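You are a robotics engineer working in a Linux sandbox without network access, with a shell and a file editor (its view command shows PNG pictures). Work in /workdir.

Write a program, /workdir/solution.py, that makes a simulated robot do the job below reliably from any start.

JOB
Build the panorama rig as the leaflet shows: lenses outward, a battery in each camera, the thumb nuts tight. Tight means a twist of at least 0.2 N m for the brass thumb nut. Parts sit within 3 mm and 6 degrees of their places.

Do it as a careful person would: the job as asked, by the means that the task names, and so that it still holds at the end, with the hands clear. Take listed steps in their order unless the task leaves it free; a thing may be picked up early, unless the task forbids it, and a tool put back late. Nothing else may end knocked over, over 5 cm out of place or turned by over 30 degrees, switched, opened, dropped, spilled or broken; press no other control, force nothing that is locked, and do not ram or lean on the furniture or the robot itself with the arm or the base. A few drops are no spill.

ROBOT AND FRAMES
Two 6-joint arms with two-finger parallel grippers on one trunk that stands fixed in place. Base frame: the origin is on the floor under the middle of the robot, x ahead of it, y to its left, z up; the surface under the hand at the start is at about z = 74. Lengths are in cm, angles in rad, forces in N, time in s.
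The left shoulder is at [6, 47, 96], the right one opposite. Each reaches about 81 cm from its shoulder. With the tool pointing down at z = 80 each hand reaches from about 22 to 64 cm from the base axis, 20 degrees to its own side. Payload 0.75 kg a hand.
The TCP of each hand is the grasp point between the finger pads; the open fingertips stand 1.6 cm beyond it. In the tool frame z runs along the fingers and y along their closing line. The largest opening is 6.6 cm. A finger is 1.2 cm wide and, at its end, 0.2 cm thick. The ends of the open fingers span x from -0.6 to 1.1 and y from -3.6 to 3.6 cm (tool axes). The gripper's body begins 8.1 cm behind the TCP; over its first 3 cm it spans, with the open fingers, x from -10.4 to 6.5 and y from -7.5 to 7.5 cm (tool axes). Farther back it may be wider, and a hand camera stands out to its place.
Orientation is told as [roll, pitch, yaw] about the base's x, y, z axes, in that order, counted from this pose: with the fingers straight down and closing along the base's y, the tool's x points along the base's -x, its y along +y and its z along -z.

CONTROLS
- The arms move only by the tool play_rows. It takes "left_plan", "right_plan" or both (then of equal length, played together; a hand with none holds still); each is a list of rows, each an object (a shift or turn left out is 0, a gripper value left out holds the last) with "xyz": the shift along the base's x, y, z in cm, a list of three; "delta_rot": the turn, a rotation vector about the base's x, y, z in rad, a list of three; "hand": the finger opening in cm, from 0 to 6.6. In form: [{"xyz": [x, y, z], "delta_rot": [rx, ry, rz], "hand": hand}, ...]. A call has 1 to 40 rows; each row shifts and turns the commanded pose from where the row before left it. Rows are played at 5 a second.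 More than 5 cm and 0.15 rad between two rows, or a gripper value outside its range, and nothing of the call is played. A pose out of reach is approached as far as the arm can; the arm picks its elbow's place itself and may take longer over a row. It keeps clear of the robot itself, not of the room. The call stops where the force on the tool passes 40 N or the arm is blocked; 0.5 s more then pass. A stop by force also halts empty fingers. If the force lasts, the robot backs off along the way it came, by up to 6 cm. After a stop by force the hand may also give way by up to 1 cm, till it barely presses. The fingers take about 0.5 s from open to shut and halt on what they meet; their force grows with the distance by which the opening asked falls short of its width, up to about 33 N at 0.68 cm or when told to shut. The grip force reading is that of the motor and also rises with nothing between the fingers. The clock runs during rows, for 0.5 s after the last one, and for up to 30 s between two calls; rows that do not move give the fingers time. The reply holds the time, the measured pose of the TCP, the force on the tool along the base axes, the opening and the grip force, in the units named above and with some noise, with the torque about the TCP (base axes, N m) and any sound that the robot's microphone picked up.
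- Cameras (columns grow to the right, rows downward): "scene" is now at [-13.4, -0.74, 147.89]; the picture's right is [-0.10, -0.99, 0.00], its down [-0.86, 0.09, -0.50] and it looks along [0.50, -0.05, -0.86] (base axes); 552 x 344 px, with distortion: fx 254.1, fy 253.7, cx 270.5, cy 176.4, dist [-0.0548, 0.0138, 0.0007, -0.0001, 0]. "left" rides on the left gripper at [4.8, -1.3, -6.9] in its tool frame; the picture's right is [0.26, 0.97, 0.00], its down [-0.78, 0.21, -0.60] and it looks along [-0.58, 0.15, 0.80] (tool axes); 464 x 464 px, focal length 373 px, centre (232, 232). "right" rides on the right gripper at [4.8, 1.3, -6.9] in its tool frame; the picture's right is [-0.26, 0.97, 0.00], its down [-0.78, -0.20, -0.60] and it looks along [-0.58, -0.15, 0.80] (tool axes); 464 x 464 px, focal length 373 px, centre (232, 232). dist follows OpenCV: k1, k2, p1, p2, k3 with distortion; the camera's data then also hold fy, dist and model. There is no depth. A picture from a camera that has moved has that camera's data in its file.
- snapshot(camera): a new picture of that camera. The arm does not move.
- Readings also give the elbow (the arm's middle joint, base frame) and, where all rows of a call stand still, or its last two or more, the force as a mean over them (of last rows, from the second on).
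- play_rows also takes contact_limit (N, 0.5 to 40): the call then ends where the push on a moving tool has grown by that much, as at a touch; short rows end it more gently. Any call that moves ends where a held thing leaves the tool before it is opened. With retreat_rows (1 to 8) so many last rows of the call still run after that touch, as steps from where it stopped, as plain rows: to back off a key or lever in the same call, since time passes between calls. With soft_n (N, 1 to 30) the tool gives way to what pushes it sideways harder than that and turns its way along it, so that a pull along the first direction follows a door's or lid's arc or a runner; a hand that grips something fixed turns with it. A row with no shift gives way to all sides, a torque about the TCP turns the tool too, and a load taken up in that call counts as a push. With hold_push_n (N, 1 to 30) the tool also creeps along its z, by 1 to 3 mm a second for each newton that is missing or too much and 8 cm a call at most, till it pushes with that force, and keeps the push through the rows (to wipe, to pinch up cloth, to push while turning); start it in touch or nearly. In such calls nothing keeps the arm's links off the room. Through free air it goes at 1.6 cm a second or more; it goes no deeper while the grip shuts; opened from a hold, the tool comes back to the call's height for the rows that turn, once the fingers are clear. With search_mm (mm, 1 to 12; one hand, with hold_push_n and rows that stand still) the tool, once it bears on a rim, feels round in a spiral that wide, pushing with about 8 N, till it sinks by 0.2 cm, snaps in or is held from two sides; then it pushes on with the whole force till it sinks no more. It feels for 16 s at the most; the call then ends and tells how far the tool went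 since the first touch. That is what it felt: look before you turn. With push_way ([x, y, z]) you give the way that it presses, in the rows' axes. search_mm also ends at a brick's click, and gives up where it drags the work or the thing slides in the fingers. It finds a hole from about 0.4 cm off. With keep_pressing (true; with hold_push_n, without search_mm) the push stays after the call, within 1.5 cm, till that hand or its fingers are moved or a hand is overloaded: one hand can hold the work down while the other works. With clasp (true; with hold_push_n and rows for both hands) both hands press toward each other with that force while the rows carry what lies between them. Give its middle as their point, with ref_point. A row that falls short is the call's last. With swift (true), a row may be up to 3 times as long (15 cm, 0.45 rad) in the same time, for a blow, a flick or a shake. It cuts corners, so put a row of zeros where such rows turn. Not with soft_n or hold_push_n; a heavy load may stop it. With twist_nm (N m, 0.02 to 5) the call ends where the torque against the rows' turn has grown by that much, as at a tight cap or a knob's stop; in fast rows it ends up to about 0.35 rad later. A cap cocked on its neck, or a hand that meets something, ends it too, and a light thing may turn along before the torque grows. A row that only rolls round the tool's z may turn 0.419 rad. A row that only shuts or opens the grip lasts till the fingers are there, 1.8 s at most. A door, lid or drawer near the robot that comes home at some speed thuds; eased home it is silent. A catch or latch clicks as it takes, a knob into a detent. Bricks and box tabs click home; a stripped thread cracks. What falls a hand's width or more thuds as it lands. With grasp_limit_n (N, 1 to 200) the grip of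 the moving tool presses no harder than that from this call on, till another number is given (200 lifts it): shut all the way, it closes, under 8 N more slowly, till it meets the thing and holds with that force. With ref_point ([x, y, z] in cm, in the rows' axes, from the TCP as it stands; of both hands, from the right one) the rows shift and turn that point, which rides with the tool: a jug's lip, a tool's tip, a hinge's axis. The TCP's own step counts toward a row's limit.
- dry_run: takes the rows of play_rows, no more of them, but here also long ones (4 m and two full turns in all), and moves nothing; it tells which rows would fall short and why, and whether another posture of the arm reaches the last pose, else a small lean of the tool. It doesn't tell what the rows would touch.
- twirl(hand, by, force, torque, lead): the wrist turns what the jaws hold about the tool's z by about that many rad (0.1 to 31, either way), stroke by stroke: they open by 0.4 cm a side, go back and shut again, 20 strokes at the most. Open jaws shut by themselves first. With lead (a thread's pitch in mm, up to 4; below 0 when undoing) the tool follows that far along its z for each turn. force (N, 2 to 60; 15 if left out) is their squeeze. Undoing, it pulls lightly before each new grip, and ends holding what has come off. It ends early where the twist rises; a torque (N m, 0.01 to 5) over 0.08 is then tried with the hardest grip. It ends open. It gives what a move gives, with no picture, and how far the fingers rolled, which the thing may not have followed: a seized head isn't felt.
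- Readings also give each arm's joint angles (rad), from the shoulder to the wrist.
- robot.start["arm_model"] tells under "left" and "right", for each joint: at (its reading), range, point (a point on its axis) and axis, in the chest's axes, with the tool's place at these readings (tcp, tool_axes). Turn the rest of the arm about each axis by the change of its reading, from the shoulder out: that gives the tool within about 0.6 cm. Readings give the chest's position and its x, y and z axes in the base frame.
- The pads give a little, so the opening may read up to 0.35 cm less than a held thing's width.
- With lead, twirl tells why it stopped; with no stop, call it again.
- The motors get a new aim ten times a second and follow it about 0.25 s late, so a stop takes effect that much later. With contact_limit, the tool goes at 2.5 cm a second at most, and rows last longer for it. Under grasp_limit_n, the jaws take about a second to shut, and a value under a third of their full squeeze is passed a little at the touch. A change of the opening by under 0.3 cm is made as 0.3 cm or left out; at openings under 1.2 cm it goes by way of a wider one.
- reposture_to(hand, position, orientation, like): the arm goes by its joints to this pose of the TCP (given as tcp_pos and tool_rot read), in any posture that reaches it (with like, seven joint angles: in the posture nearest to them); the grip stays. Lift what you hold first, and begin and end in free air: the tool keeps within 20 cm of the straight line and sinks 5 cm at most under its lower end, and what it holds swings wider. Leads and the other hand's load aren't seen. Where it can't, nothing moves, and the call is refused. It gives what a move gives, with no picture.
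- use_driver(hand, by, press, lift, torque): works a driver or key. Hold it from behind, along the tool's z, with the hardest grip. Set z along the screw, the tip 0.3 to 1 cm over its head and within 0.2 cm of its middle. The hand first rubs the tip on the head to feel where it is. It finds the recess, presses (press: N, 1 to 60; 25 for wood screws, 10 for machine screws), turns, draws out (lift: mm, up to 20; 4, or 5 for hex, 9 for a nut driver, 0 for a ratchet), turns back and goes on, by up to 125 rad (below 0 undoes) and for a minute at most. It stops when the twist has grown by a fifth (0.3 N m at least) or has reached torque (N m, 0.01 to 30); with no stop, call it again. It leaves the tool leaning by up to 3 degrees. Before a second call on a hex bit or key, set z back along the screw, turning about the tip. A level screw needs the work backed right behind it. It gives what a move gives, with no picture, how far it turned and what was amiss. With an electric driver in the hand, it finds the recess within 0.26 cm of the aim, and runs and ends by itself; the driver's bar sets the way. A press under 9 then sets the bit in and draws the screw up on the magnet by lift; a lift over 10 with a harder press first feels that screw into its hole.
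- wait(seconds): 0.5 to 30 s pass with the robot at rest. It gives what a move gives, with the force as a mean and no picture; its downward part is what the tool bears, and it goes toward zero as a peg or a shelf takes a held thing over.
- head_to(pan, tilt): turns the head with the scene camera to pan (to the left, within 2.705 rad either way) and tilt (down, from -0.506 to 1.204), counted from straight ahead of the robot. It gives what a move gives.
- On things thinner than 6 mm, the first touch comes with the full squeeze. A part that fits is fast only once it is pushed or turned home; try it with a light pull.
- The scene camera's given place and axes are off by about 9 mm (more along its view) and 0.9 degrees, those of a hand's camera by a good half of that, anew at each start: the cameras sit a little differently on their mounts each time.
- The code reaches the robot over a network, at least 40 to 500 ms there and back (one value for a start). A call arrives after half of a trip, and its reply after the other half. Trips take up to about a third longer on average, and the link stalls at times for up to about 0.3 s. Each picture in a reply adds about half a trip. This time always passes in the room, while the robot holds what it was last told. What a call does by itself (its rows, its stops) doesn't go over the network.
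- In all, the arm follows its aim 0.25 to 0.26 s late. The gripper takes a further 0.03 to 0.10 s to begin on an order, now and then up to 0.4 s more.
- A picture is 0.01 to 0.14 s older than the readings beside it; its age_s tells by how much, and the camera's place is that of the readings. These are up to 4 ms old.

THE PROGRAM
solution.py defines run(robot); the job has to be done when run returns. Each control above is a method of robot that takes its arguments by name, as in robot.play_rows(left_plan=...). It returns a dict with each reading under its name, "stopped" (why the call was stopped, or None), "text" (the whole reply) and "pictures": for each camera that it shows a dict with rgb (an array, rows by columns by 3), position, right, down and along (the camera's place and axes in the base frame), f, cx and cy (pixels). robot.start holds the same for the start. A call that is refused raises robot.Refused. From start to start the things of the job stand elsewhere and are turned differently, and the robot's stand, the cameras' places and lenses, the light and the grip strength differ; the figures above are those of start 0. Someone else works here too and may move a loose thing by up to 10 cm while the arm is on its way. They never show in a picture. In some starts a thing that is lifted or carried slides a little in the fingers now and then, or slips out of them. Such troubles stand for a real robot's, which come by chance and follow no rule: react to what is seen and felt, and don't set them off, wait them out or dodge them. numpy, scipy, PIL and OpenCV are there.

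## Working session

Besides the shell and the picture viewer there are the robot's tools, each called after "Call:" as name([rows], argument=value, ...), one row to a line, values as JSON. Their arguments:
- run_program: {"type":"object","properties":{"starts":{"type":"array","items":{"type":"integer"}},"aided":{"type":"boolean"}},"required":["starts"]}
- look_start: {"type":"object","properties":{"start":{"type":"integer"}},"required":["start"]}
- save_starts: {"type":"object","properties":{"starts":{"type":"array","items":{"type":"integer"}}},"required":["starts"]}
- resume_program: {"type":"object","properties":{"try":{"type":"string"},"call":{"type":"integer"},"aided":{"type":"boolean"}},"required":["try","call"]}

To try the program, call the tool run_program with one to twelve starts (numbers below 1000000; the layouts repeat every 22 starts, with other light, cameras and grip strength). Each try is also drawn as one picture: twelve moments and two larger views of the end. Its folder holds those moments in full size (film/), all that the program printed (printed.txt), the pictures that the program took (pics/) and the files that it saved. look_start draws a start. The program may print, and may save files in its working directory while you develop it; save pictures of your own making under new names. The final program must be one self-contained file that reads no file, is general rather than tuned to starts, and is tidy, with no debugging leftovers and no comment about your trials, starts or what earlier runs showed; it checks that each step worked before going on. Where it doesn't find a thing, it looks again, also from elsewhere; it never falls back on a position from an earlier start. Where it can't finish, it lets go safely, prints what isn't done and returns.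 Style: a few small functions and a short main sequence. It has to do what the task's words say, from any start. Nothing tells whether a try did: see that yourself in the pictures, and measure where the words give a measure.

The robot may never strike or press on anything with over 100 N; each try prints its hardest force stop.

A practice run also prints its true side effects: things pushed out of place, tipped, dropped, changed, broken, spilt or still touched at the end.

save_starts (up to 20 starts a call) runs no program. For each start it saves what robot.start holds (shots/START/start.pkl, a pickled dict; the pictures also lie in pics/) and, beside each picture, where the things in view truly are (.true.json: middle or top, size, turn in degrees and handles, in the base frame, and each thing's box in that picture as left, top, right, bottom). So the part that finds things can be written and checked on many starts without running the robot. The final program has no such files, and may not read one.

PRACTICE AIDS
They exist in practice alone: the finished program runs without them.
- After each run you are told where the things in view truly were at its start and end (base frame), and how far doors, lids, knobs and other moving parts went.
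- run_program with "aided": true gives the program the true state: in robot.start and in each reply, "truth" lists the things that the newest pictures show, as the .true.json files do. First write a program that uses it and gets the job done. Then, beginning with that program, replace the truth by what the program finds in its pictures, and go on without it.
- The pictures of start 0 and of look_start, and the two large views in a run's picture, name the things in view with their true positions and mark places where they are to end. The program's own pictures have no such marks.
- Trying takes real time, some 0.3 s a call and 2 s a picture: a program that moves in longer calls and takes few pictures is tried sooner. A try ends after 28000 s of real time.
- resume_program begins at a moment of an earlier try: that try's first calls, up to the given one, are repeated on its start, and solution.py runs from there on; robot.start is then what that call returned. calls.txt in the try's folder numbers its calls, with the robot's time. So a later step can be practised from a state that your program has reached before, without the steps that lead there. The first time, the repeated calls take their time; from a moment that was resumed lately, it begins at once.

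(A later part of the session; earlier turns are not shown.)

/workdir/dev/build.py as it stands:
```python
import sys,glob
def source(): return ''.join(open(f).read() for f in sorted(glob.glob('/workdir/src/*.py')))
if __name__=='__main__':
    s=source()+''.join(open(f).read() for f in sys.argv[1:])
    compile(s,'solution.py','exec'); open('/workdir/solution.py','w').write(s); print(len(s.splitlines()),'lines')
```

Call:
run_program(starts=[3,4,5,7], aided=true)

```text
start 3: the program ran to its end; ended at 1178 s after 621 calls; force stops 0; side effects: none; picture: runs/029_start3/film.png
truly, at the start (base frame, cm): rig base middle [54.4, -0.9, 79.9], turned -87.0 degrees; rig camera middle [52.1, 31.3, 78.1], turned 96.0 degrees; teal battery middle [64.3, 24.4, 76.5], turned 118.0 degrees; rig camera middle [64.9, 16.6, 78.1], turned 176.0 degrees; teal battery middle [44.6, 17.7, 76.5], turned 176.0 degrees; rig camera middle [44.4, 38.0, 78.1], turned 102.0 degrees; teal battery middle [35.6, 11.4, 76.5], turned -26.0 degrees; rig camera middle [57.1, 32.3, 78.1], turned -95.0 degrees; teal battery middle [68.4, 30.7, 74.5], turned 109.0 degrees; rig camera middle [37.4, 3.6, 78.1], turned 67.0 degrees; teal battery middle [43.8, 12.4, 76.5], turned 96.0 degrees; rig camera middle [58.3, 24.8, 78.1], turned -29.0 degrees; teal battery middle [55.9, 37.8, 76.5], turned -166.0 degrees; blue top plate middle [56.2, -22.5, 76.2], turned -12.0 degrees; spacer tube middle [40.9, -17.8, 79.5], turned -87.0 degrees; spacer tube middle [41.2, -22.8, 79.5], turned -87.0 degrees
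truly, at the end (base frame, cm): rig base middle [52.9, -32.2, 79.9], turned -69.0 degrees; rig camera middle [49.0, -37.1, 79.1], turned -39.0 degrees; teal battery middle [64.3, 24.4, 76.5], turned 118.0 degrees; rig camera middle [59.1, -33.3, 79.1], turned 81.0 degrees; teal battery middle [44.6, 17.7, 76.5], turned 176.0 degrees; rig camera middle [55.1, -38.1, 79.1], turned 20.0 degrees; teal battery middle [35.6, 11.4, 76.5], turned -26.0 degrees; rig camera middle [50.7, -26.4, 79.1], turned -159.0 degrees; teal battery middle [68.4, 30.7, 74.5], turned 109.0 degrees; rig camera middle [56.8, -27.4, 79.1], turned 141.0 degrees; teal battery middle [43.8, 12.4, 76.5], turned 96.0 degrees; rig camera middle [46.7, -31.2, 79.1], turned -99.0 degrees; teal battery middle [55.9, 37.8, 76.5], turned -166.0 degrees; blue top plate middle [49.9, -53.0, 75.4], turned -12.0 degrees; spacer tube middle [40.9, -17.8, 79.5], turned -87.0 degrees; spacer tube middle [41.2, -22.8, 79.5], turned -87.0 degrees

start 4: the program ran to its end; ended at 2280 s after 1333 calls; force stops 0; side effects: none; picture: runs/029_start4/film.png
truly, at the start (base frame, cm): rig base middle [52.9, -9.4, 79.9], turned -92.0 degrees; rig camera middle [49.2, 25.5, 78.1], turned -103.0 degrees; teal battery middle [42.1, 33.2, 74.5], turned 18.0 degrees; rig camera middle [66.1, 23.7, 78.1], turned -23.0 degrees; teal battery middle [63.9, 14.3, 76.5], turned -85.0 degrees; rig camera middle [38.4, -6.4, 78.1], turned -5.0 degrees; teal battery middle [55.0, 3.0, 76.5], turned 51.0 degrees; rig camera middle [56.5, 23.4, 78.1], turned -171.0 degrees; teal battery middle [54.1, 29.2, 76.5], turned 17.0 degrees; rig camera middle [56.6, 10.8, 78.1], turned -47.0 degrees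; teal battery middle [36.8, -0.7, 76.5], turned -63.0 degrees; rig camera middle [62.8, 35.3, 76.3], turned 163.0 degrees; teal battery middle [30.5, -16.4, 76.1], turned 172.0 degrees; blue top plate middle [58.9, -32.7, 76.2], turned -6.0 degrees; spacer tube middle [37.9, -24.9, 79.5], turned -92.0 degrees; spacer tube middle [37.7, -29.9, 79.5], turned -92.0 degrees
truly, at the end (base frame, cm): rig base middle [48.4, -30.3, 79.9], turned 48.0 degrees; rig camera middle [42.2, -29.0, 79.1], turned -102.0 degrees; teal battery middle [46.6, -24.6, 81.5], turned 18.0 degrees; rig camera middle [46.4, -24.4, 79.1], turned -162.0 degrees; teal battery middle [50.3, -35.9, 81.5], turned -162.0 degrees; rig camera middle [44.2, -34.9, 79.1], turned -42.0 degrees; rig camera middle [52.5, -25.7, 79.1], turned 138.0 degrees; teal battery middle [44.4, -34.6, 81.5], turned 138.0 degrees; rig camera middle [54.5, -31.6, 79.1], turned 79.0 degrees; teal battery middle [42.5, -29.0, 81.5], turned 78.0 degrees; rig camera middle [50.4, -36.3, 79.1], turned 18.0 degrees; teal battery middle [54.2, -31.5, 81.5], turned 78.0 degrees; blue top plate middle [48.7, -29.2, 84.6], turned 168.0 degrees; spacer tube middle [41.0, -32.7, 79.5], turned 108.0 degrees; spacer tube middle [54.2, -35.5, 79.5], turned -130.0 degrees; spacer tube middle [50.0, -22.7, 79.5], turned -12.0 degrees
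The rig is built and its nuts are tight.

start 5: the program crashed; ended at 1541 s after 611 calls; force stops 0; side effects: none; picture: runs/029_start5/film.png
truly, at the start (base frame, cm): rig base middle [52.0, -6.9, 79.9], turned -90.0 degrees; rig camera middle [45.4, 27.5, 78.1], turned -178.0 degrees; teal battery middle [39.0, 30.0, 76.5], turned -89.0 degrees; rig camera middle [56.9, 35.6, 77.7], turned 86.0 degrees; teal battery middle [49.3, 9.5, 76.5], turned -94.0 degrees; rig camera middle [33.9, 34.6, 77.8], turned -83.0 degrees; teal battery middle [50.3, 32.1, 76.5], turned 155.0 degrees; rig camera middle [56.7, 26.1, 78.1], turned -98.0 degrees; teal battery middle [55.3, 4.5, 76.5], turned -21.0 degrees; rig camera middle [63.5, 29.7, 78.1], turned -160.0 degrees; teal battery middle [47.2, 18.4, 76.5], turned 39.0 degrees; rig camera middle [55.8, 10.5, 78.1], turned 175.0 degrees; teal battery middle [36.3, -4.3, 76.5], turned 67.0 degrees; blue top plate middle [52.4, -29.8, 76.2], turned -70.0 degrees; spacer tube middle [37.5, -22.9, 79.5], turned -90.0 degrees; spacer tube middle [37.5, -27.9, 79.5], turned -90.0 degrees
truly, at the end (base frame, cm): rig base middle [50.1, -27.6, 79.9], turned 54.0 degrees; rig camera middle [46.3, -32.7, 79.1], turned -37.0 degrees; rig camera middle [56.3, -28.3, 79.1], turned 84.0 degrees; rig camera middle [43.9, -26.9, 79.1], turned -96.0 degrees; rig camera middle [47.5, -21.9, 79.1], turned -156.0 degrees; teal battery middle [44.2, -27.0, 81.5], turned 84.0 degrees; rig camera middle [52.6, -33.3, 79.1], turned 24.0 degrees; rig camera middle [53.8, -22.6, 79.1], turned 144.0 degrees; blue top plate middle [51.0, -28.3, 84.6], turned 53.0 degrees; spacer tube middle [42.9, -30.7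, 79.5], turned 133.0 degrees; spacer tube middle [51.0, -19.9, 79.5], turned -6.0 degrees; spacer tube middle [56.4, -32.2, 79.5], turned -126.0 degrees; brass thumb nut middle [41.1, -40.6, 75.5], turned 167.0 degrees; brass thumb nut middle [47.5, -41.9, 75.5], turned -90.0 degrees; peg holder middle [37.4, -27.9, 76.3], turned -89.0 degrees; battery holder middle [37.5, 17.1, 75.6], turned -90.0 degrees
Traceback (most recent call last):
  File "solution.py", line 1639, in run
    if not os.getcwd().endswith('start3'): return _run(robot)
                                                  ~~~~^^^^^^^
  File "solution.py", line 1589, in run
    install(bench, shape)
    ~~~~~~~^^^^^^^^^^^^^^
  File "solution.py", line 1411, in install
    mark_state(bench) #DEV
    ~~~~~~~~~~^^^^^^^
  File "solution.py", line 1630, in mark_state
    def mark_state(b): dump(b,'s%d.pkl'%Counted.n); log('=== STATE',Counted.n,b.right.reply['time'])
                       ~~~~^^^^^^^^^^^^^^^^^^^^^^^
  File "solution.py", line 1618, in dump
    P(open(name,'wb'),2).dump((Counted.n,bench))
    ~~~~~~~~~~~~~~~~~~~~~~~~~^^^^^^^^^^^^^^^^^^^
_pickle.PicklingError: Can't pickle <class '<run_path>.Grip'>: import of module '<run_path>' failed

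start 7: the program ran to its end; ended at 1505 s after 691 calls; force stops 0; side effects: ring top is still touched; picture: runs/029_start7/film.png
truly, at the start (base frame, cm): rig base middle [53.0, -12.0, 79.9], turned -90.0 degrees; rig camera middle [46.2, 19.4, 78.1], turned -170.0 degrees; teal battery middle [44.0, 1.8, 76.5], turned -82.0 degrees; rig camera middle [54.2, 8.9, 78.1], turned 171.0 degrees; teal battery middle [38.5, -9.6, 76.5], turned 138.0 degrees; rig camera middle [67.8, 24.4, 77.7], turned -176.0 degrees; teal battery middle [33.5, -3.5, 76.5], turned -2.0 degrees; rig camera middle [57.7, 24.3, 78.1], turned -27.0 degrees; teal battery middle [59.0, 30.0, 75.7], turned -151.0 degrees; rig camera middle [44.0, 25.4, 78.1], turned 54.0 degrees; teal battery middle [50.8, 29.6, 75.7], turned -169.0 degrees; rig camera middle [62.0, 5.3, 78.1], turned 104.0 degrees; teal battery middle [32.6, 11.7, 76.5], turned -69.0 degrees; blue top plate middle [53.5, -34.9, 76.2], turned -70.0 degrees; spacer tube middle [38.5, -28.0, 79.5], turned -90.0 degrees; spacer tube middle [38.5, -33.0, 79.5], turned -90.0 degrees
truly, at the end (base frame, cm): rig base middle [51.4, -33.9, 79.9], turned 47.0 degrees; rig camera middle [57.6, -35.3, 79.1], turned 77.0 degrees; teal battery middle [45.7, -32.4, 81.5], turned -103.0 degrees; rig camera middle [45.4, -32.4, 79.1], turned -104.0 degrees; teal battery middle [57.3, -35.3, 81.5], turned 77.0 degrees; rig camera middle [55.8, -29.3, 79.1], turned 137.0 degrees; rig camera middle [49.7, -27.9, 79.1], turned -163.0 degrees; teal battery middle [55.6, -29.5, 81.5], turned 137.0 degrees; rig camera middle [47.1, -38.4, 79.1], turned -43.0 degrees; teal battery middle [47.4, -38.2, 81.5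], turned -43.0 degrees; rig camera middle [53.3, -39.8, 79.1], turned 17.0 degrees; teal battery middle [49.7, -28.2, 81.5], turned 17.0 degrees; blue top plate middle [52.0, -33.5, 86.3], turned 44.0 degrees; spacer tube middle [53.2, -26.3, 79.5], turned -13.0 degrees; spacer tube middle [44.0, -36.2, 79.5], turned 152.0 degrees; brass thumb nut middle [56.5, -50.6, 75.5], turned 92.0 degrees
Stopped: no place was found for the plate
The right hand could not withdraw: no place was found for the plate
Not done: 1 plate(s) to fit, 3 nut(s) to fit, 3 nut(s) to tighten
```

```bash
cd /workdir; for d in runs/029*; do echo == $d; cat $d/printed.txt | tail -8 | cut -c1-300; grep -E "STATE|NOT SEATED|MISSED|LOST|GAVE UP|STOP|END|search|park" $d/log.txt | cut -c1-170 | awk '/STATE/{printf "%s ",$1; next}{print}'; done
```

```text
== runs/029_start3
[85] search {'battery': 1, 'nut': 1} [array([64.07, 24.67, 76.49]), array([ 33.64, -14.46,  75.28])]
[96] search {'nut': 1} [array([ 33.64, -14.46,  75.28])]
[107] park plate [ 56.34 -21.25  74.7 ] right -> [ 49.75 -51.75  74.02] (2.8, 2.8, 0.0)
[121] park nut [ 51.95 -35.95  75.71] right -> [ 37.75 -12.25  75.83] (2.6, 2.6, 0.26)
[151] [167] [183] [204] [219] [236] [252] [276] STOP right stopped in row 3 (right hand): it sank and bears again, or is held from two sides; the commanded pose is now the measured one [2.1, 0.3, 1.2] [ 56.28 -38
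[276]     search mm [  3.06  -1.59 -11.33] rot [-0.87 -2.47 -0.36] F [2.1, 0.3, 1.2] and): it sank and bears again, or is held from two sides; the commanded pose is now t
[280] [295] [315] [329] [345] [345] [368] [426] [499] == runs/029_start4
The rig is built and its nuts are tight.
[85] search {'battery': 1, 'nut': 1} [array([53.21, 29.58, 76.53]), array([ 30.58, -22.51,  75.27])]
[96] search {'nut': 1} [array([ 30.58, -22.51,  75.27])]
[107] [107] park plate [ 58.69 -31.29  74.68] right -> [ 48.25 -59.5   74.02] (2.8, 2.8, 0.0)
[140] [162] [176] [199] [214] [232] [249] [282] [300] [321] [340] [359] [359] [377] [394] [409] [429] [447] [463] [477] [502] [518] [538] [538] [561] [583] [600] [600] [617] [617] [634] [660] [676] [696] [700] [761] [918] [1126] [1333] END 
== runs/029_start5
    ~~~~~~~~~~^^^^^^^
  File "solution.py", line 1630, in mark_state
    def mark_state(b): dump(b,'s%d.pkl'%Counted.n); log('=== STATE',Counted.n,b.right.reply['time'])
                       ~~~~^^^^^^^^^^^^^^^^^^^^^^^
  File "solution.py", line 1618, in dump
    P(open(name,'wb'),2).dump((Counted.n,bench))
    ~~~~~~~~~~~~~~~~~~~~~~~~~^^^^^^^^^^^^^^^^^^^
_pickle.PicklingError: Can't pickle <class '<run_path>.Grip'>: import of module '<run_path>' failed
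[85] search {'battery': 1} [array([39.18, 29.72, 76.51])]
[96] [96] park plate [ 53.16 -29.83  74.75] right -> [ 52.   -57.75  74.01] (2.8, 2.8, 0.0)
[127] [141] [174] [189] [210] [229] [252] [267] [283] [300] [317] [331] [347] [347] [367] [383] [400] [415] [432] [446] [463] [479] [497] [512] [529] [529] [553] [569] [585] [585] [601] [601] [609] MISSED nut [-0.05 -0.08 -0.1 ] [0.6, -1.0, 12.3]
== runs/029_start7
Stopped: no place was found for the plate
The right hand could not withdraw: no place was found for the plate
Not done: 1 plate(s) to fit, 3 nut(s) to fit, 3 nut(s) to tighten
[88] search {'camera': 1, 'battery': 2} [array([68.18, 23.96, 77.75]), array([68.01, 21.99, 75.78]), array([68.89, 23.6 , 76.9 ])]
[99] search {'battery': 2} [array([51.18, 29.51, 75.75]), array([59.4 , 29.92, 75.78]), array([59.25, 30.37, 75.96])]
[110] search {'battery': 1} [array([59.4 , 29.95, 75.77])]
[121] [121] park plate [ 54.62 -34.6   74.75] right -> [ 51.75 -62.5   74.05] (2.8, 2.8, 0.0)
[152] [167] [184] [193] STOP left stopped in row 18 (left hand): the held thing left the tool; the commanded pose is now the measured one [-4.2, 5.3, 0.3] [43.61  3.68 85.7 ]
[194] LOST camera [43.39  3.47 83.61]
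[194] search {'camera': 1} [array([43.39,  3.47, 83.61])]
[205] [221] [237] [254] [270] [285] [303] [320] [332] STOP right stopped in row 16 (right hand): the held thing left the tool; the commanded pose is now the measured one [2.7, 1.0, 0.6] [ 51.61 -25.1   92.46]
[333] LOST camera [ 51.5  -25.46  90.3 ]
[333] search {'camera': 1} [array([ 51.5 , -25.46,  90.3 ])]
[344] [358] [379] [396] [423] [423] [438] [455] [457] LOST battery [44.26  1.81 76.5 ]
[457] search {'battery': 1} [array([44.26,  1.81, 76.5 ])]
[469] [485] [503] [521] [538] [556] [570] [587] [587] [605] [622] [639] [639] [663]     search mm [ 3.65  6.62 -1.61] rot [ 0.92 -0.82  0.86] F [12.9, 3.2, 8.8] 
[676] STOP right stopped in row 3 (right hand): it sank and bears again, or is held from two sides; the commanded pose is now the measured one [-1.9, 0.3, 1.8] [ 51.1  -3
[676]     search mm [ -3.42   2.04 -13.06] rot [ 0.17 -1.91  4.32] F [-1.9, 0.3, 1.8] and): it sank and bears again, or is held from two sides; the commanded pose is now 
[690]     search mm [-0.45  7.08  3.16] rot [ 0.06  0.76 -0.39] F [7.4, 3.0, 7.0] 
[690] GAVE UP plate
[691] END 1 plate(s) to fit, 3 nut(s) to fit, 3 nut(s) to tighten
```

```bash
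cd /workdir; sed -n '/STATE 368/,$p' runs/029_start3/log.txt | grep -v refit | cut -c1-300
```

```text
[368] === STATE 368 866.5
[373] idle 0.07500000000000001
[378]     grip [-2.37 -0.25  2.7 ] 2.55 8.6 Fz -1.0 h 10.33
[380]     twists [0.12] [-2.93 -0.38  2.35] Fz 0.0 ([], [-73.0, -12.0])
[390]     grip [-1.88  0.    3.67] 2.5 8.5 Fz 0.1 h 10.25
[392]     twists [0.15] [-1.36 -1.14  3.24] Fz 0.7 ([], [-72.0, -12.0])
[400]     grip [-0.74 -0.34  0.78] 2.55 7.4 Fz 0.7 h 10.17
[402]     twists [0.18] [-2.23  0.08  0.68] Fz 0.2 ([], [-71.0, -12.0])
[411]     grip [-1.37 -0.29  1.75] 2.52 7.7 Fz 0.2 h 10.09
[413]     twists [0.18] [-1.91 -0.48  1.35] Fz -0.1 ([], [-70.0, -12.0])
[421]     grip [-2.13 -0.32  0.83] 2.55 7.5 Fz 0.9 h 9.99
[423]     twists [0.13] [-3.92 -0.28  0.45] Fz 0.2 ([], [-70.0, -12.0])
[426] === STATE 426 966.4
[431]     grip [-1.06 -0.18  1.66] 2.48 32.8 Fz 0.6 h 9.92
[451]     twists [0.09 0.06 0.11 0.15 0.1  0.11 0.07 0.1  0.16 0.14 0.11 0.12 0.18 0.09 0.06 0.12 0.11 0.15 0.18] [-2.99 -0.65  0.97] Fz -1.0 ([], [-69.0, -12.0])
[463]     grip [-0.59 -0.39  0.51] 2.45 33.1 Fz 0.0 h 9.83
[483]     twists [0.06 0.14 0.13 0.09 0.13 0.06 0.1  0.11 0.12 0.13 0.15 0.13 0.11 0.14 0.14 0.18 0.1  0.21 0.16] [-3.98 -0.86 -0.2 ] Fz -1.0 ([], [-68.0, -12.0])
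[493]     grip [-1.7  -0.24 -0.18] 2.42 33.0 Fz -0.4 h 9.74
[495]     twists [0.25] [-1.39  0.24 -0.19] Fz 0.4 ([], [-68.0, -12.0])
[499] after ([], [-68.0, -12.0])
[499] === STATE 499 1046.4
[505]     grip [0.14 1.1  1.42] 2.45 32.1 Fz 1.4 h 9.71
[514]     twists [0.23 0.36 0.41 0.41 0.54 0.51 0.39 0.29] [ 0.8  -0.06  1.65] Fz -0.8 ([], [-68.0, -12.0])
[518] after ([], [-68.0, -12.0])
[523]     grip [1.27 2.32 2.57] 2.45 32.9 Fz 0.0 h 9.69
[532]     twists [0.47 0.35 0.28 0.34 0.55 0.49 0.34 0.26] [ 2.   -0.15  2.67] Fz -0.1 ([], [-68.0, -12.0])
[536] after ([], [-68.0, -12.0])
[545]     grip [1.01 2.26 1.73] 2.45 32.9 Fz 0.5 h 9.71
[554]     twists [0.46 0.35 0.19 0.3  0.54 0.46 0.38 0.33] [1.91 0.59 1.65] Fz -1.1 ([], [-68.0, -12.0])
[558] after ([], [-68.0, -12.0])
[566]     grip [0.22 0.3  1.71] 2.45 32.4 Fz -0.5 h 9.70
[575]     twists [0.43 0.33 0.23 0.36 0.52 0.5  0.41 0.27] [-0.67  0.1   1.79] Fz 0.1 ([], [-70.0, -12.0])
[579] after ([], [-70.0, -12.0])
[585]     grip [1.19 0.32 2.15] 2.48 32.9 Fz -0.1 h 9.72
[594]     twists [-0.41 -0.32 -0.26 -0.25 -0.15 -0.13 -0.1  -0.15] [0.47 1.48 1.91] Fz 0.4 ([], [-70.0, -12.0])
[598] after ([], [-70.0, -12.0])
[605]     grip [1.62 0.24 3.31] 2.45 33.4 Fz 0.8 h 9.72
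[614]     twists [-0.12 -0.12 -0.11 -0.1  -0.11 -0.14 -0.14 -0.1 ] [0.49 1.1  3.27] Fz 1.3 ([], [-69.0, -12.0])
[618] after ([], [-69.0, -12.0])
```

```bash
cd /workdir && sed -n '/STATE 676/,$p' runs/029_start4/log.txt | grep -v "refit nut 0.[789]" | cut -c1-280
```

```text
[676] === STATE 676 1477.5
[676] route nut [2.74]
[676] leg nut [ 34.25 -13.27  75.72] right -> [ 51.18 -21.57  85.23] 0
[682]   shut nut right [ 0.13 -0.08  0.21] 2.5 (2.6, 2.6, 0.26) lean 1
[686]   hold nut 0.73 36 [-0.09 -0.01  0.06] [ 0.05  0.38 -0.  ] 2.5
[686]   refit base 0.63 41 [-0.08 -0.   -0.07] [0.02 0.06 0.18]
[691]     ready mm [ 0.58 -0.53  4.67] rot [-0.06 -0.07 -0.5 ] F [0.8, 0.4, -3.7] 
[692]     peck mm [ 1.36 -0.25 -7.34] rot [ 0.09 -0.36 -0.11] F [0.7, 0.0, 3.2] 
[693]     down mm [ 1.35 -0.35 -8.74] rot [ 0.09 -0.35 -0.1 ] F [2.4, 1.2, 8.0] 
[696] === STATE 696 1510.8
[700] rig 0.70 [-0.    0.02  0.06] [ 0.26  0.13 -0.43]
[700] === STATE 700 1518.9
[705]     idle 0.1375
[710]     grip [-1.2   0.21  0.19] 2.54 6.8 Fz 0.2 h 10.34
[712]     twists [0.12] [-0.23 -0.91  0.67] Fz 2.5 ([], [51.0, 171.0])
[721]     grip [-2.55 -0.09  1.77] 2.57 6.3 Fz -0.5 h 10.30
[723]     twists [0.14] [ 0.09 -0.1   2.46] Fz 1.4 ([], [51.0, 171.0])
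[731]     grip [-1.36  0.18  0.64] 2.57 6.3 Fz -0.1 h 10.22
[733]     twists [0.13] [-0.75 -0.87  1.42] Fz 3.5 ([], [51.0, 171.0])
[741]     grip [-1.54  0.16  1.11] 2.57 6.0 Fz 0.7 h 10.12
[743]     twists [0.08] [-1.87 -2.04  1.01] Fz 3.0 ([], [51.0, 171.0])
[761] rig 0.69 [-0.2  -0.13 -0.01] [0.   0.02 0.21]
[761] === STATE 761 1621.8
[766]     idle 0.0975
[774]     grip [-2.21 -0.13  2.44] 2.57 6.3 Fz 0.8 h 10.01
[776]     twists [0.1] [-2.36 -2.33  2.74] Fz 2.4 ([], [51.0, 171.0])
[784]     grip [-2.08  0.07  0.89] 2.5 22.6 Fz -0.2 h 9.93
[804]     twists [0.11 0.11 0.17 0.12 0.14 0.13 0.09 0.17 0.08 0.17 0.11 0.14 0.18 0.13 0.14 0.11 0.2  0.15 0.14] [-2.95 -1.95  0.08] Fz 1.4 ([], [51.0, 171.0])
[813]     grip [-0.07 -0.44  0.44] 2.5 22.0 Fz 0.4 h 9.88
[833]     twists [0.14 0.11 0.1  0.14 0.14 0.11 0.17 0.11 0.1  0.18 0.09 0.09 0.08 0.08 0.09 0.12 0.09 0.11 0.06] [-0.47 -0.95  0.04] Fz 2.7 ([], [51.0, 171.0])
[842]     grip [-3.02  0.23  1.87] 2.46 21.9 Fz -0.4 h 9.76
[846]     twists [0.18 0.23 0.31] [-2.84  3.    2.24] Fz 0.0 ([], [51.0, 171.0])
[858]     grip [ 3.87 -2.98 -2.07] 2.5 21.9 Fz 10.1 h 9.82
[867]     twists [0.32 0.37 0.37 0.4  0.36 0.38 0.36 0.21] [ 0.96 -1.36 -2.26] Fz 10.9 ([], [51.0, 171.0])
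[879]     grip [ 3.11 -2.42 -2.43] 2.5 22.0 Fz 15.1 h 9.84
[888]     twists [0.31 0.32 0.32 0.31 0.28 0.34 0.32 0.32] [ 0.97  0.89 -2.45] Fz 12.3 ([], [51.0, 171.0])
[900]     grip [ 2.97 -1.54 -2.75] 2.5 21.8 Fz 12.8 h 9.86
[909]     twists [0.32 0.29 0.33 0.3  0.29 0.36 0.33 0.33] [ 0.86 -0.21 -2.63] Fz 9.9 ([], [51.0, 171.0])
[912]     peaks [0.3  0.24 0.26]
[918] rig 0.70 [-0.17 -0.12  0.05] [ 0.46 -0.04 -0.49]
[918] === STATE 918 1790.7
[923]     idle 0.0975
[929]     grip [-2.7   0.12  1.48] 2.57 7.1 Fz 0.9 h 10.44
[931]     twists [0.1] [-2.95 -5.45  0.62] Fz 2.7 ([], [49.0, 169.0])
[940]     grip [-1.86  0.47  0.44] 2.57 6.9 Fz -0.4 h 10.41
[942]     twists [0.16] [-5.17 -5.92 -2.63] Fz 1.3 ([], [47.0, 167.0])
[953]     grip [-0.9   0.16  1.28] 2.57 6.5 Fz -0.3 h 10.34
[955]     twists [0.08] [-0.4  -1.2   0.98] Fz -0.6 ([], [46.0, 166.0])
[967]     grip [-2.88  0.66  0.63] 2.57 6.1 Fz -0.2 h 10.25
[969]     twists [0.14] [-3.12 -4.37 -0.34] Fz 1.7 ([], [45.0, 165.0])
[982]     grip [0.24 0.01 3.53] 2.57 6.8 Fz 0.0 h 10.15
[984]     twists [0.1] [1.59 0.88 4.1 ] Fz -0.8 ([], [45.0, 165.0])
[993]     grip [-1.35 -0.34  2.29] 2.5 21.7 Fz 0.7 h 10.08
[1013]     twists [0.11 0.13 0.1  0.14 0.16 0.09 0.11 0.13 0.11 0.11 0.14 0.14 0.14 0.1  0.18 0.11 0.1  0.16 0.12] [-2.83 -3.4   1.71] Fz 0.5 ([], [44.0, 164.0])
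[1022]     grip [-0.77  0.47  2.13] 2.5 21.7 Fz -0.3 h 10.00
[1042]     twists [0.13 0.11 0.11 0.1  0.09 0.1  0.13 0.12 0.12 0.15 0.14 0.15 0.17 0.12 0.17 0.13 0.14 0.1  0.13] [-2.03 -1.99  1.36] Fz 2.2 ([], [43.0, 163.0])
[1052]     grip [-0.25 -0.34  0.7 ] 2.5 22.4 Fz 0.1 h 9.87
[1057]     twists [0.1  0.1  0.16 0.29] [-1.46 -0.19  0.92] Fz -0.7 ([], [42.0, 162.0])
[1068]     grip [ 2.76  3.63 -1.66] 2.46 22.3 Fz 11.1 h 9.80
[1077]     twists [0.24 0.25 0.28 0.26 0.26 0.29 0.3  0.33] [ 4.07  0.55 -1.64] Fz 7.4 ([], [42.0, 162.0])
[1089]     grip [ 2.78  3.82 -1.68] 2.5 21.6 Fz 7.2 h 9.82
[1098]     twists [0.19 0.24 0.27 0.28 0.2  0.33 0.35 0.28] [ 2.81  0.24 -1.64] Fz 2.2 ([], [42.0, 163.0])
[1108]     grip [ 2.15  3.42 -1.93] 2.5 22.3 Fz 5.8 h 9.82
[1117]     twists [0.21 0.22 0.41 0.35 0.34 0.36 0.42 0.39] [ 2.58 -0.02 -1.9 ] Fz 6.2 ([], [43.0, 163.0])
[1120]     peaks [0.23 0.25 0.32]
[1126] rig 0.70 [-0.62 -1.25  0.06] [  -0.07    0.02 -128.26]
[1126] === STATE 1126 2033.8
[1132]     idle 0.085
[1139]     grip [-1.88  0.23  2.24] 2.54 6.8 Fz -0.3 h 10.40
[1141]     twists [0.13] [-1.53  0.2   1.44] Fz 4.9 ([], [43.0, 163.0])
[1150]     grip [-1.36  0.14  1.36] 2.57 6.3 Fz 0.0 h 10.33
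[1152]     twists [0.11] [-2.04  1.8   1.63] Fz 3.1 ([], [44.0, 164.0])
[1160]     grip [-1.53  0.12  0.21] 2.57 6.3 Fz 0.5 h 10.27
[1162]     twists [0.15] [-1.28  0.56  0.49] Fz 0.1 ([], [44.0, 164.0])
[1173]     grip [-1.46  0.06  0.96] 2.57 6.4 Fz -1.3 h 10.18
[1175]     twists [0.08] [-2.47  0.76  2.34] Fz 2.4 ([], [45.0, 165.0])
[1186]     grip [-3.58 -0.14 -0.16] 2.57 6.3 Fz 0.3 h 10.10
[1188]     twists [0.15] [-4.48 -0.87  1.64] Fz 3.4 ([], [45.0, 165.0])
[1201]     grip [-0.68  0.2   0.02] 2.5 21.6 Fz 2.1 h 10.02
[1221]     twists [0.14 0.13 0.13 0.14 0.12 0.12 0.13 0.08 0.13 0.13 0.16 0.13 0.09 0.11 0.11 0.06 0.12 0.11 0.12] [-4.32  0.22 -0.48] Fz 1.0 ([], [47.0, 167.0])
[1234]     grip [-2.35  0.34  1.05] 2.5 22.0 Fz 1.0 h 9.93
[1254]     twists [0.15 0.08 0.13 0.09 0.15 0.13 0.15 0.12 0.16 0.17 0.12 0.14 0.13 0.14 0.15 0.16 0.16 0.12 0.1 ] [-4.37 -0.39  0.04] Fz 3.7 ([], [48.0, 168.0])
[1264]     grip [-1.14  0.22  1.17] 2.5 22.4 Fz 0.1 h 9.82
[1268]     twists [0.16 0.14 0.29] [-0.59  1.34  1.18] Fz 1.0 ([], [48.0, 168.0])
[1279]     grip [ 4.78  2.26 -0.19] 2.46 22.0 Fz 4.6 h 9.77
[1288]     twists [0.33 0.28 0.2  0.16 0.25 0.35 0.2  0.21] [ 7.24 -2.84 -1.06] Fz 6.7 ([], [48.0, 168.0])
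[1298]     grip [ 5.42  1.43 -1.34] 2.46 21.8 Fz 7.0 h 9.79
[1307]     twists [0.26 0.2  0.22 0.2  0.28 0.29 0.33 0.33] [ 6.84 -3.5  -1.62] Fz 10.1 ([], [48.0, 168.0])
[1317]     grip [ 6.92  2.35 -1.49] 2.5 21.8 Fz 4.7 h 9.82
[1326]     twists [0.08 0.27 0.36 0.35 0.32 0.36 0.33 0.3 ] [ 8.58 -3.97 -1.77] Fz 6.9 ([], [48.0, 168.0])
[1329]     peaks [0.26 0.24 0.27]
[1333] END 
```

```bash
cd /workdir && sed -n '/STATE 587/,$p' runs/029_start7/log.txt | cut -c1-220; echo; sed -n '/STATE 585/,$p' runs/029_start5/log.txt | cut -c1-220; sed -n '/^\[743\]/,/STATE 761/p' runs/029_start4/log.txt | cut -c1-200
```

```text
[587] === STATE 587 1299.5
[587] === STATE 587 1299.5
[587] route tube [2.92 2.72 2.72]
[587] leg tube [ 38.64 -32.99  79.52] right -> [ 53.46 -26.47  81.08] 32
[589]   refit tube 0.64 40 [-0.01 -0.01 -0.05] [-0.27  0.09  0.06]
[593]   shut tube right [0.06 0.06 0.06] 1.21 (1.4, 1.4, 0.0) lean 1
[597]   hold tube 0.81 32 [-0.08 -0.05 -0.06] [ 0.55 -0.37 -0.  ] 1.21
[597]   refit base 0.58 58 [-0.06  0.   -0.03] [ 0.03 -0.    0.51]
[599]     ready mm [-0.03  0.    3.45] rot [ 0.1  -0.01  0.01] F [3.2, 0.9, 4.2] 
[600]     peck mm [ -0.82  -0.03 -11.64] rot [-0.11  0.07  0.04] F [0.1, 0.6, 3.6] 
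[601]     down mm [ -0.76   0.63 -22.04] rot [-0.16  0.1   0.06] F [3.0, 0.9, 3.8] 
[602]     down mm [  0.1    0.92 -79.55] rot [-0.27  0.21  0.15] F [2.6, -0.2, 2.9] 
[605]   refit tube 0.70 21 [-0.05  0.06 -0.18] [-0.64 -0.36  0.  ]
[605] === STATE 605 1329.7
[605] route tube [2.72 2.72]
[605] leg tube [ 38.62 -37.99  79.52] right -> [ 43.99 -36.21  81.07] 2
[607]   refit tube 0.68 40 [-0.09 -0.   -0.05] [ 0.26  0.47 -0.1 ]
[610]   shut tube right [-0.04 -0.05 -0.01] 1.28 (1.4, 1.4, 0.0) lean 1
[614]   hold tube 0.72 35 [-0.02 -0.03 -0.05] [ 0.08 -0.22  0.  ] 1.28
[614]   refit base 0.74 63 [-0.01  0.06 -0.02] [ 0.03  0.01 -0.13]
[616]     ready mm [-0.13  0.23  3.01] rot [ 0.14  0.37 -0.2 ] F [1.3, 0.0, 4.2] 
[617]     peck mm [ 0.49  0.33 -9.31] rot [-0.05 -0.3   0.11] F [1.5, -0.7, 3.9] 
[618]     down mm [ -0.18   0.12 -20.91] rot [-0.01 -0.4   0.13] F [2.1, 0.1, 3.4] 
[619]     down mm [  0.25  -0.37 -80.83] rot [-0.12 -0.02  0.07] F [1.4, -1.4, 3.6] 
[622]   refit tube 0.67 33 [ 0.01 -0.05  0.11] [-0.29  0.12 -0.  ]
[622] === STATE 622 1364.5
[622] route tube [2.71]
[622] leg tube [ 38.66 -27.99  79.51] right -> [ 57.09 -39.39  81.06] 0
[624]   refit tube 0.62 42 [-0.07  0.05 -0.03] [ 0.15  0.12 -0.04]
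[627]   shut tube right [-0.08  0.04  0.07] 1.28 (1.4, 1.4, 0.0) lean 0
[631]   hold tube 0.66 35 [-0.07 -0.04 -0.04] [ 0.11 -0.12  0.  ] 1.28
[631]   refit base 0.71 79 [-0.05 -0.06  0.01] [-0.    0.02 -0.01]
[633]     ready mm [0.43 0.38 3.65] rot [ 0.06  0.17 -0.22] F [3.4, 0.8, 4.6] 
[634]     peck mm [  1.49   0.35 -11.24] rot [ 0.13 -0.19 -0.25] F [2.6, 0.8, 4.1] 
[635]     down mm [  1.31   0.06 -21.33] rot [ 0.06 -0.28 -0.28] F [1.9, 0.2, 5.1] 
[636]     down mm [  1.25   0.28 -79.85] rot [ 0.08 -0.11 -0.18] F [2.0, 1.3, 3.5] 
[639]   refit tube 0.58 23 [ 0.07  0.01 -0.17] [-0.03  0.67 -0.  ]
[639] === STATE 639 1393.5
[639] === STATE 639 1393.5
[639] route plate [2.01]
[639] leg plate [ 51.82 -62.57  74.11] right -> [ 51.42 -34.03  83.21] 0
[641]   refit plate 0.83 109 [-0.02  0.04  0.01] [0.14 0.1  0.03]
[644]   shut plate right [-0.01  0.1  -0.09] 2.68 (2.8, 2.8, 0.0) lean 0
[648]   hold plate 0.80 36 [ 0.36  0.13 -0.57] [-0.09  1.54  0.04] 2.68
[648]   refit base 0.50 34 [ 0.04  0.07 -0.01] [ 0.01 -0.04 -0.06]
[654]     ready mm [ 0.44 -2.58  3.77] rot [-0.55 -0.1  -0.15] F [-10.5, -7.8, 0.4] 
[655]     peck mm [ 0.33 -1.99 -7.63] rot [-0.64  0.18  0.57] F [0.6, -5.2, 7.5] 
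[656]     down mm [  0.99  -1.95 -13.53] rot [-0.58  0.02  0.57] F [-1.6, -6.2, 18.2] 
[660]   hold plate 0.78 35 [ 0.15  0.   -0.09] [0.19 1.65 0.14] 2.68
[660]   refit base 0.46 31 [ 0.01  0.05 -0.01] [ 0.01 -0.04  0.28]
[661]     ready mm [ 0.29 -0.4   6.15] rot [-0.11 -0.15 -0.01] F [1.9, 0.6, 5.5] 
[662]     peck mm [3.64 0.99 4.6 ] rot [ 0.36 -1.2  -0.18] F [-0.4, 0.6, 22.0] 
[663]     search mm [ 3.65  6.62 -1.61] rot [ 0.92 -0.82  0.86] F [12.9, 3.2, 8.8] 
[668]   hold plate 0.62 39 [-0.08  0.07 -0.35] [-0.43 -2.67 -3.3 ] 2.72
[668]   refit base 0.52 29 [ 0.1   0.03 -0.04] [-0.02  0.04  0.06]
[674]     ready mm [0.92 0.85 5.78] rot [ 0.38 -0.46 -0.13] F [9.6, 6.6, 14.7] 
[675]     peck mm [1.25 0.97 4.64] rot [ 0.05 -0.78  0.04] F [-0.6, 0.1, 31.6] 
[676] STOP right stopped in row 3 (right hand): it sank and bears again, or is held from two sides; the commanded pose is now the measured one [-1.9, 0.3, 1.8] [ 51.1  -32.9   85.46]
[676]     search mm [ -3.42   2.04 -13.06] rot [ 0.17 -1.91  4.32] F [-1.9, 0.3, 1.8] and): it sank and bears again, or is held from two sides; the commanded pose is now t
[677]     down mm [ -2.52   2.18 -13.08] rot [ 0.27 -2.24  4.32] F [1.7, -0.3, 10.9] 
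[682]   hold plate 0.72 37 [ 0.08 -0.02 -0.14] [-0.27  2.24 -1.06] 2.69
[682]   refit base 0.46 25 [-0.25 -0.07  0.06] [ 0.01  0.   -0.89]
[688]     ready mm [0.33 1.15 5.76] rot [ 0.67 -0.07  0.31] F [-3.5, 1.7, 12.6] 
[689]     peck mm [1.1  1.13 5.34] rot [ 0.21 -0.37  0.08] F [-3.5, -1.2, 34.2] 
[690]     search mm [-0.45  7.08  3.16] rot [ 0.06  0.76 -0.39] F [7.4, 3.0, 7.0] 
[690] GAVE UP plate
[691] END 1 plate(s) to fit, 3 nut(s) to fit, 3 nut(s) to tighten

[585] === STATE 585 1469.9
[585] === STATE 585 1469.9
[585] route plate [2.01]
[585] leg plate [ 51.95 -57.85  74.13] right -> [ 49.75 -28.01  83.27] 0
[587]   refit plate 0.81 113 [ 0. -0. -0.] [-0.1  -0.03 -0.05]
[590]   shut plate right [ 0.07 -0.2   0.06] 2.7 (2.8, 2.8, 0.0) lean 0
[594]   hold plate 0.70 24 [-0.16 -0.07  0.15] [ 0.32 -1.42 -0.03] 2.7
[594]   refit base 0.52 49 [ 0.02 -0.01 -0.04] [-0.02  0.04  0.27]
[596]     ready mm [-0.23  0.36  3.63] rot [-0.09 -0.17 -0.1 ] F [2.2, 1.0, 1.4] 
[597]     peck mm [-0.27  0.22 -9.52] rot [ 0.18  0.11 -0.32] F [1.5, 0.8, 2.5] 
[598]     down mm [ -0.14   0.24 -19.7 ] rot [ 0.2   0.06 -0.29] F [1.2, 0.9, 4.7] 
[601]   refit plate 0.88 108 [-0.03 -0.07  0.08] [ 0.04 -0.06 -0.66]
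[601] === STATE 601 1509.0
[601] === STATE 601 1509.0
[601] route nut [2.34 2.54 2.35]
[601] leg nut [ 31.9  -45.75  75.75] right -> [ 42.62 -31.12  85.27] 0
[604]   refit nut 0.77 50 [-0.01 -0.07 -0.09] [-0.07  0.04 -0.  ]
[609]   shut nut right [-0.06  0.06 -0.12] 0.0 (2.6, 2.6, 0.06) lean 0
[609] MISSED nut [-0.05 -0.08 -0.1 ] [0.6, -1.0, 12.3]
[743]     twists [0.08] [-1.87 -2.04  1.01] Fz 3.0 ([], [51.0, 171.0])
[748]   refit nut 0.74 50 [-0.11 -0.05 -0.08] [-0.09  0.    0.  ]
[761] rig 0.69 [-0.2  -0.13 -0.01] [0.   0.02 0.21]
[761] === STATE 761 1621.8
```

```bash
cd /workdir && ls runs/029_start7/ov | tail -22; ls runs/029_start5/ov | tail -4; cat dev/mont.py
```

```text
0587_battery.jpg
0589_tube.jpg
0597_base.jpg
0597_tube.jpg
0605_tube.jpg
0607_tube.jpg
0614_base.jpg
0614_tube.jpg
0622_tube.jpg
0624_tube.jpg
0631_base.jpg
0631_tube.jpg
0639_tube.jpg
0641_plate.jpg
0648_base.jpg
0648_plate.jpg
0660_base.jpg
0660_plate.jpg
0668_base.jpg
0668_plate.jpg
0682_base.jpg
0682_plate.jpg
0594_base.jpg
0594_plate.jpg
0601_plate.jpg
0604_nut.jpg
import sys,cv2,numpy as np
def mont(files,out,cols=3,scale=1.0,crop=None,label=True):
    ims=[]
    for f in files:
        im=cv2.imread(f) if isinstance(f,str) else f
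        if crop: im=im[crop[1]:crop[3],crop[0]:crop[2]]
        im=cv2.resize(im,None,fx=scale,fy=scale,interpolation=cv2.INTER_CUBIC)
        if label and isinstance(f,str): cv2.putText(im,f[-28:],(3,14),0,0.45,(0,255,255),1)
        ims.append(im)
    h=max(i.shape[0] for i in ims); w=max(i.shape[1] for i in ims)
    rows=(len(ims)+cols-1)//cols
    M=np.zeros((rows*h,cols*w,3),np.uint8)
    for k,i in enumerate(ims): M[k//cols*h:k//cols*h+i.shape[0],k%cols*w:k%cols*w+i.shape[1]]=i
    cv2.imwrite(out,M)
if __name__=='__main__':
    mont(sys.argv[4:],sys.argv[1],int(sys.argv[2]),float(sys.argv[3]))
```

```bash
cd /workdir && R=runs/029_start7/ov; python3 dev/mont.py view/a.png 3 0.6 $R/0641_plate.jpg $R/0648_plate.jpg $R/0648_base.jpg $R/0660_plate.jpg runs/029_start5/ov/0594_plate.jpg runs/029_start5/ov/0604_nut.jpg
```

```text
(no output)
```

View /workdir/view/a.png

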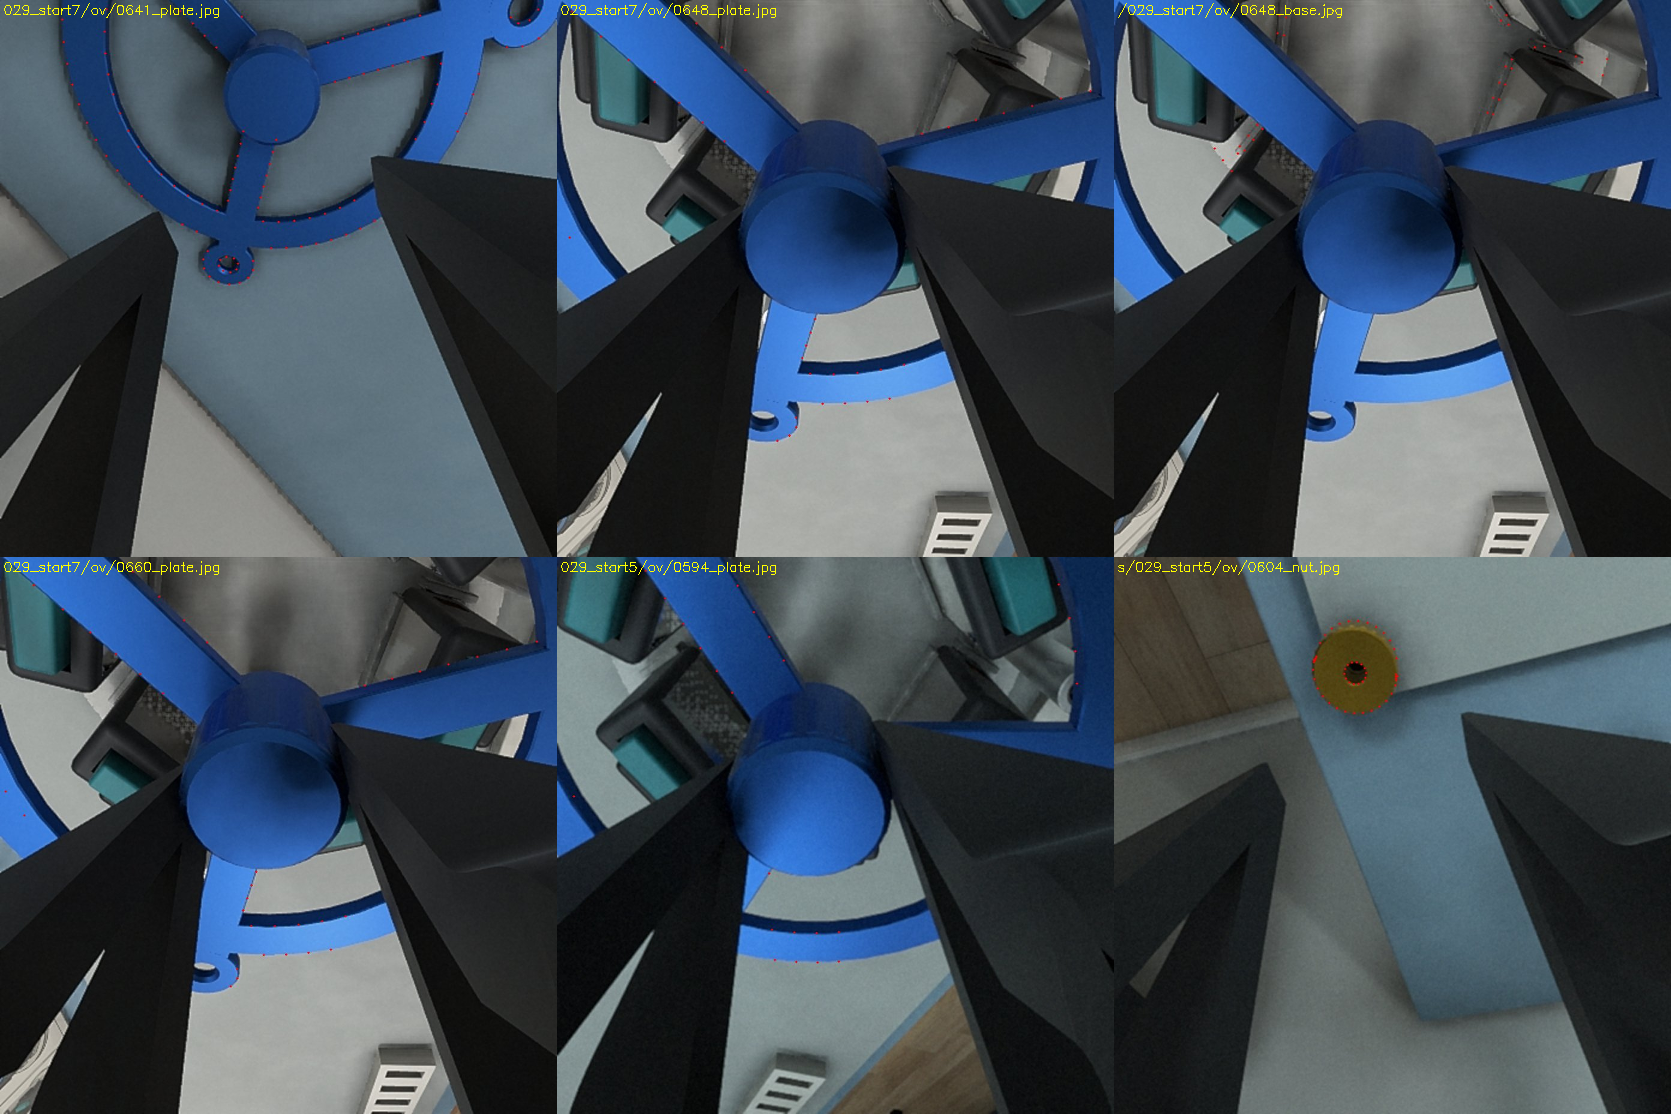

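```bash
cd /workdir && ls runs/029_start5/film runs/029_start5/pics | tail -22 | tr '\n' ' '; ls runs/029_start5/film | tr '\n' ' '; tail -12 runs/029_start5/calls.txt; cat dev/u.py; grep -i -A3 "nut" shots/5/*/*scene*.true.json shots/5/*scene*.true.json 2>/dev/null | head -30
```

```text
611_right.json 611_right.png 614_right.json 614_right.png 621_right.json 621_right.png 628_right.json 628_right.png 630_right.json 630_right.png 637_right.json 637_right.png 644_right.json 644_right.png 646_right.json 646_right.png 654_right.json 654_right.png 661_right.json 661_right.png 664_right.json 664_right.png 00_0s.png 01_37s.png 02_86s.png 03_143s.png 04_208s.png 05_359s.png 06_504s.png 07_774s.png 08_906s.png 09_1068s.png 10_1327s.png 11_1541s.png 600 1509.0 s play_rows
601 1509.3 s snapshot
602 1520.7 s play_rows
603 1526.9 s play_rows
604 1527.2 s snapshot
605 1529.5 s play_rows
606 1531.4 s play_rows
607 1532.7 s play_rows
608 1534.7 s play_rows
609 1536.1 s play_rows
610 1538.5 s play_rows
611 1540.9 s play_rows
# offline helpers on dumped states
import sys; sys.path.insert(0,'/workdir/dev')
import build,pickle,time,json,os,glob
os.chdir('/tmp'); exec(build.source()); exec(open('/workdir/dev/tail0.py').read()); os.chdir('/workdir'); log=print
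from mont import mont
cv2.setNumThreads(1)
def sv(s):
    f=sorted(glob.glob(f'/workdir/runs/*_start{s}/survey.pkl'))[-1]; return undump(f,None)
def draw(v,things,sc=1):
    im=cv2.resize(v.rgb[...,::-1],None,fx=sc,fy=sc)
    for t in things:
        _,_,u,_,_=showing(v,t.shape,t.pose,screens(v,t.at,t.shape.size,[o for o in things if o is not t and o.shape is not MAT]))
        for p in u: cv2.circle(im,tuple((((p+.5)*sc-.5)*8).round().astype(int)),6,(0,0,255),-1,cv2.LINE_AA,3)
    return im
def tic(m,t=[time.process_time()]): print('  [%s %.1fs]'%(m,time.process_time()-t[0])); t[0]=time.process_time()
def truth(s): return json.load(open(f'/workdir/shots/{s}/pics/000_scene.true.json'))['things']
def onplane(v,px,z):
    r=v.pose[:3,:3]@np.r_[np.array(px)-v.centre,v.f]; return v.eye+r*(z-v.eye[2])/r[2]
```

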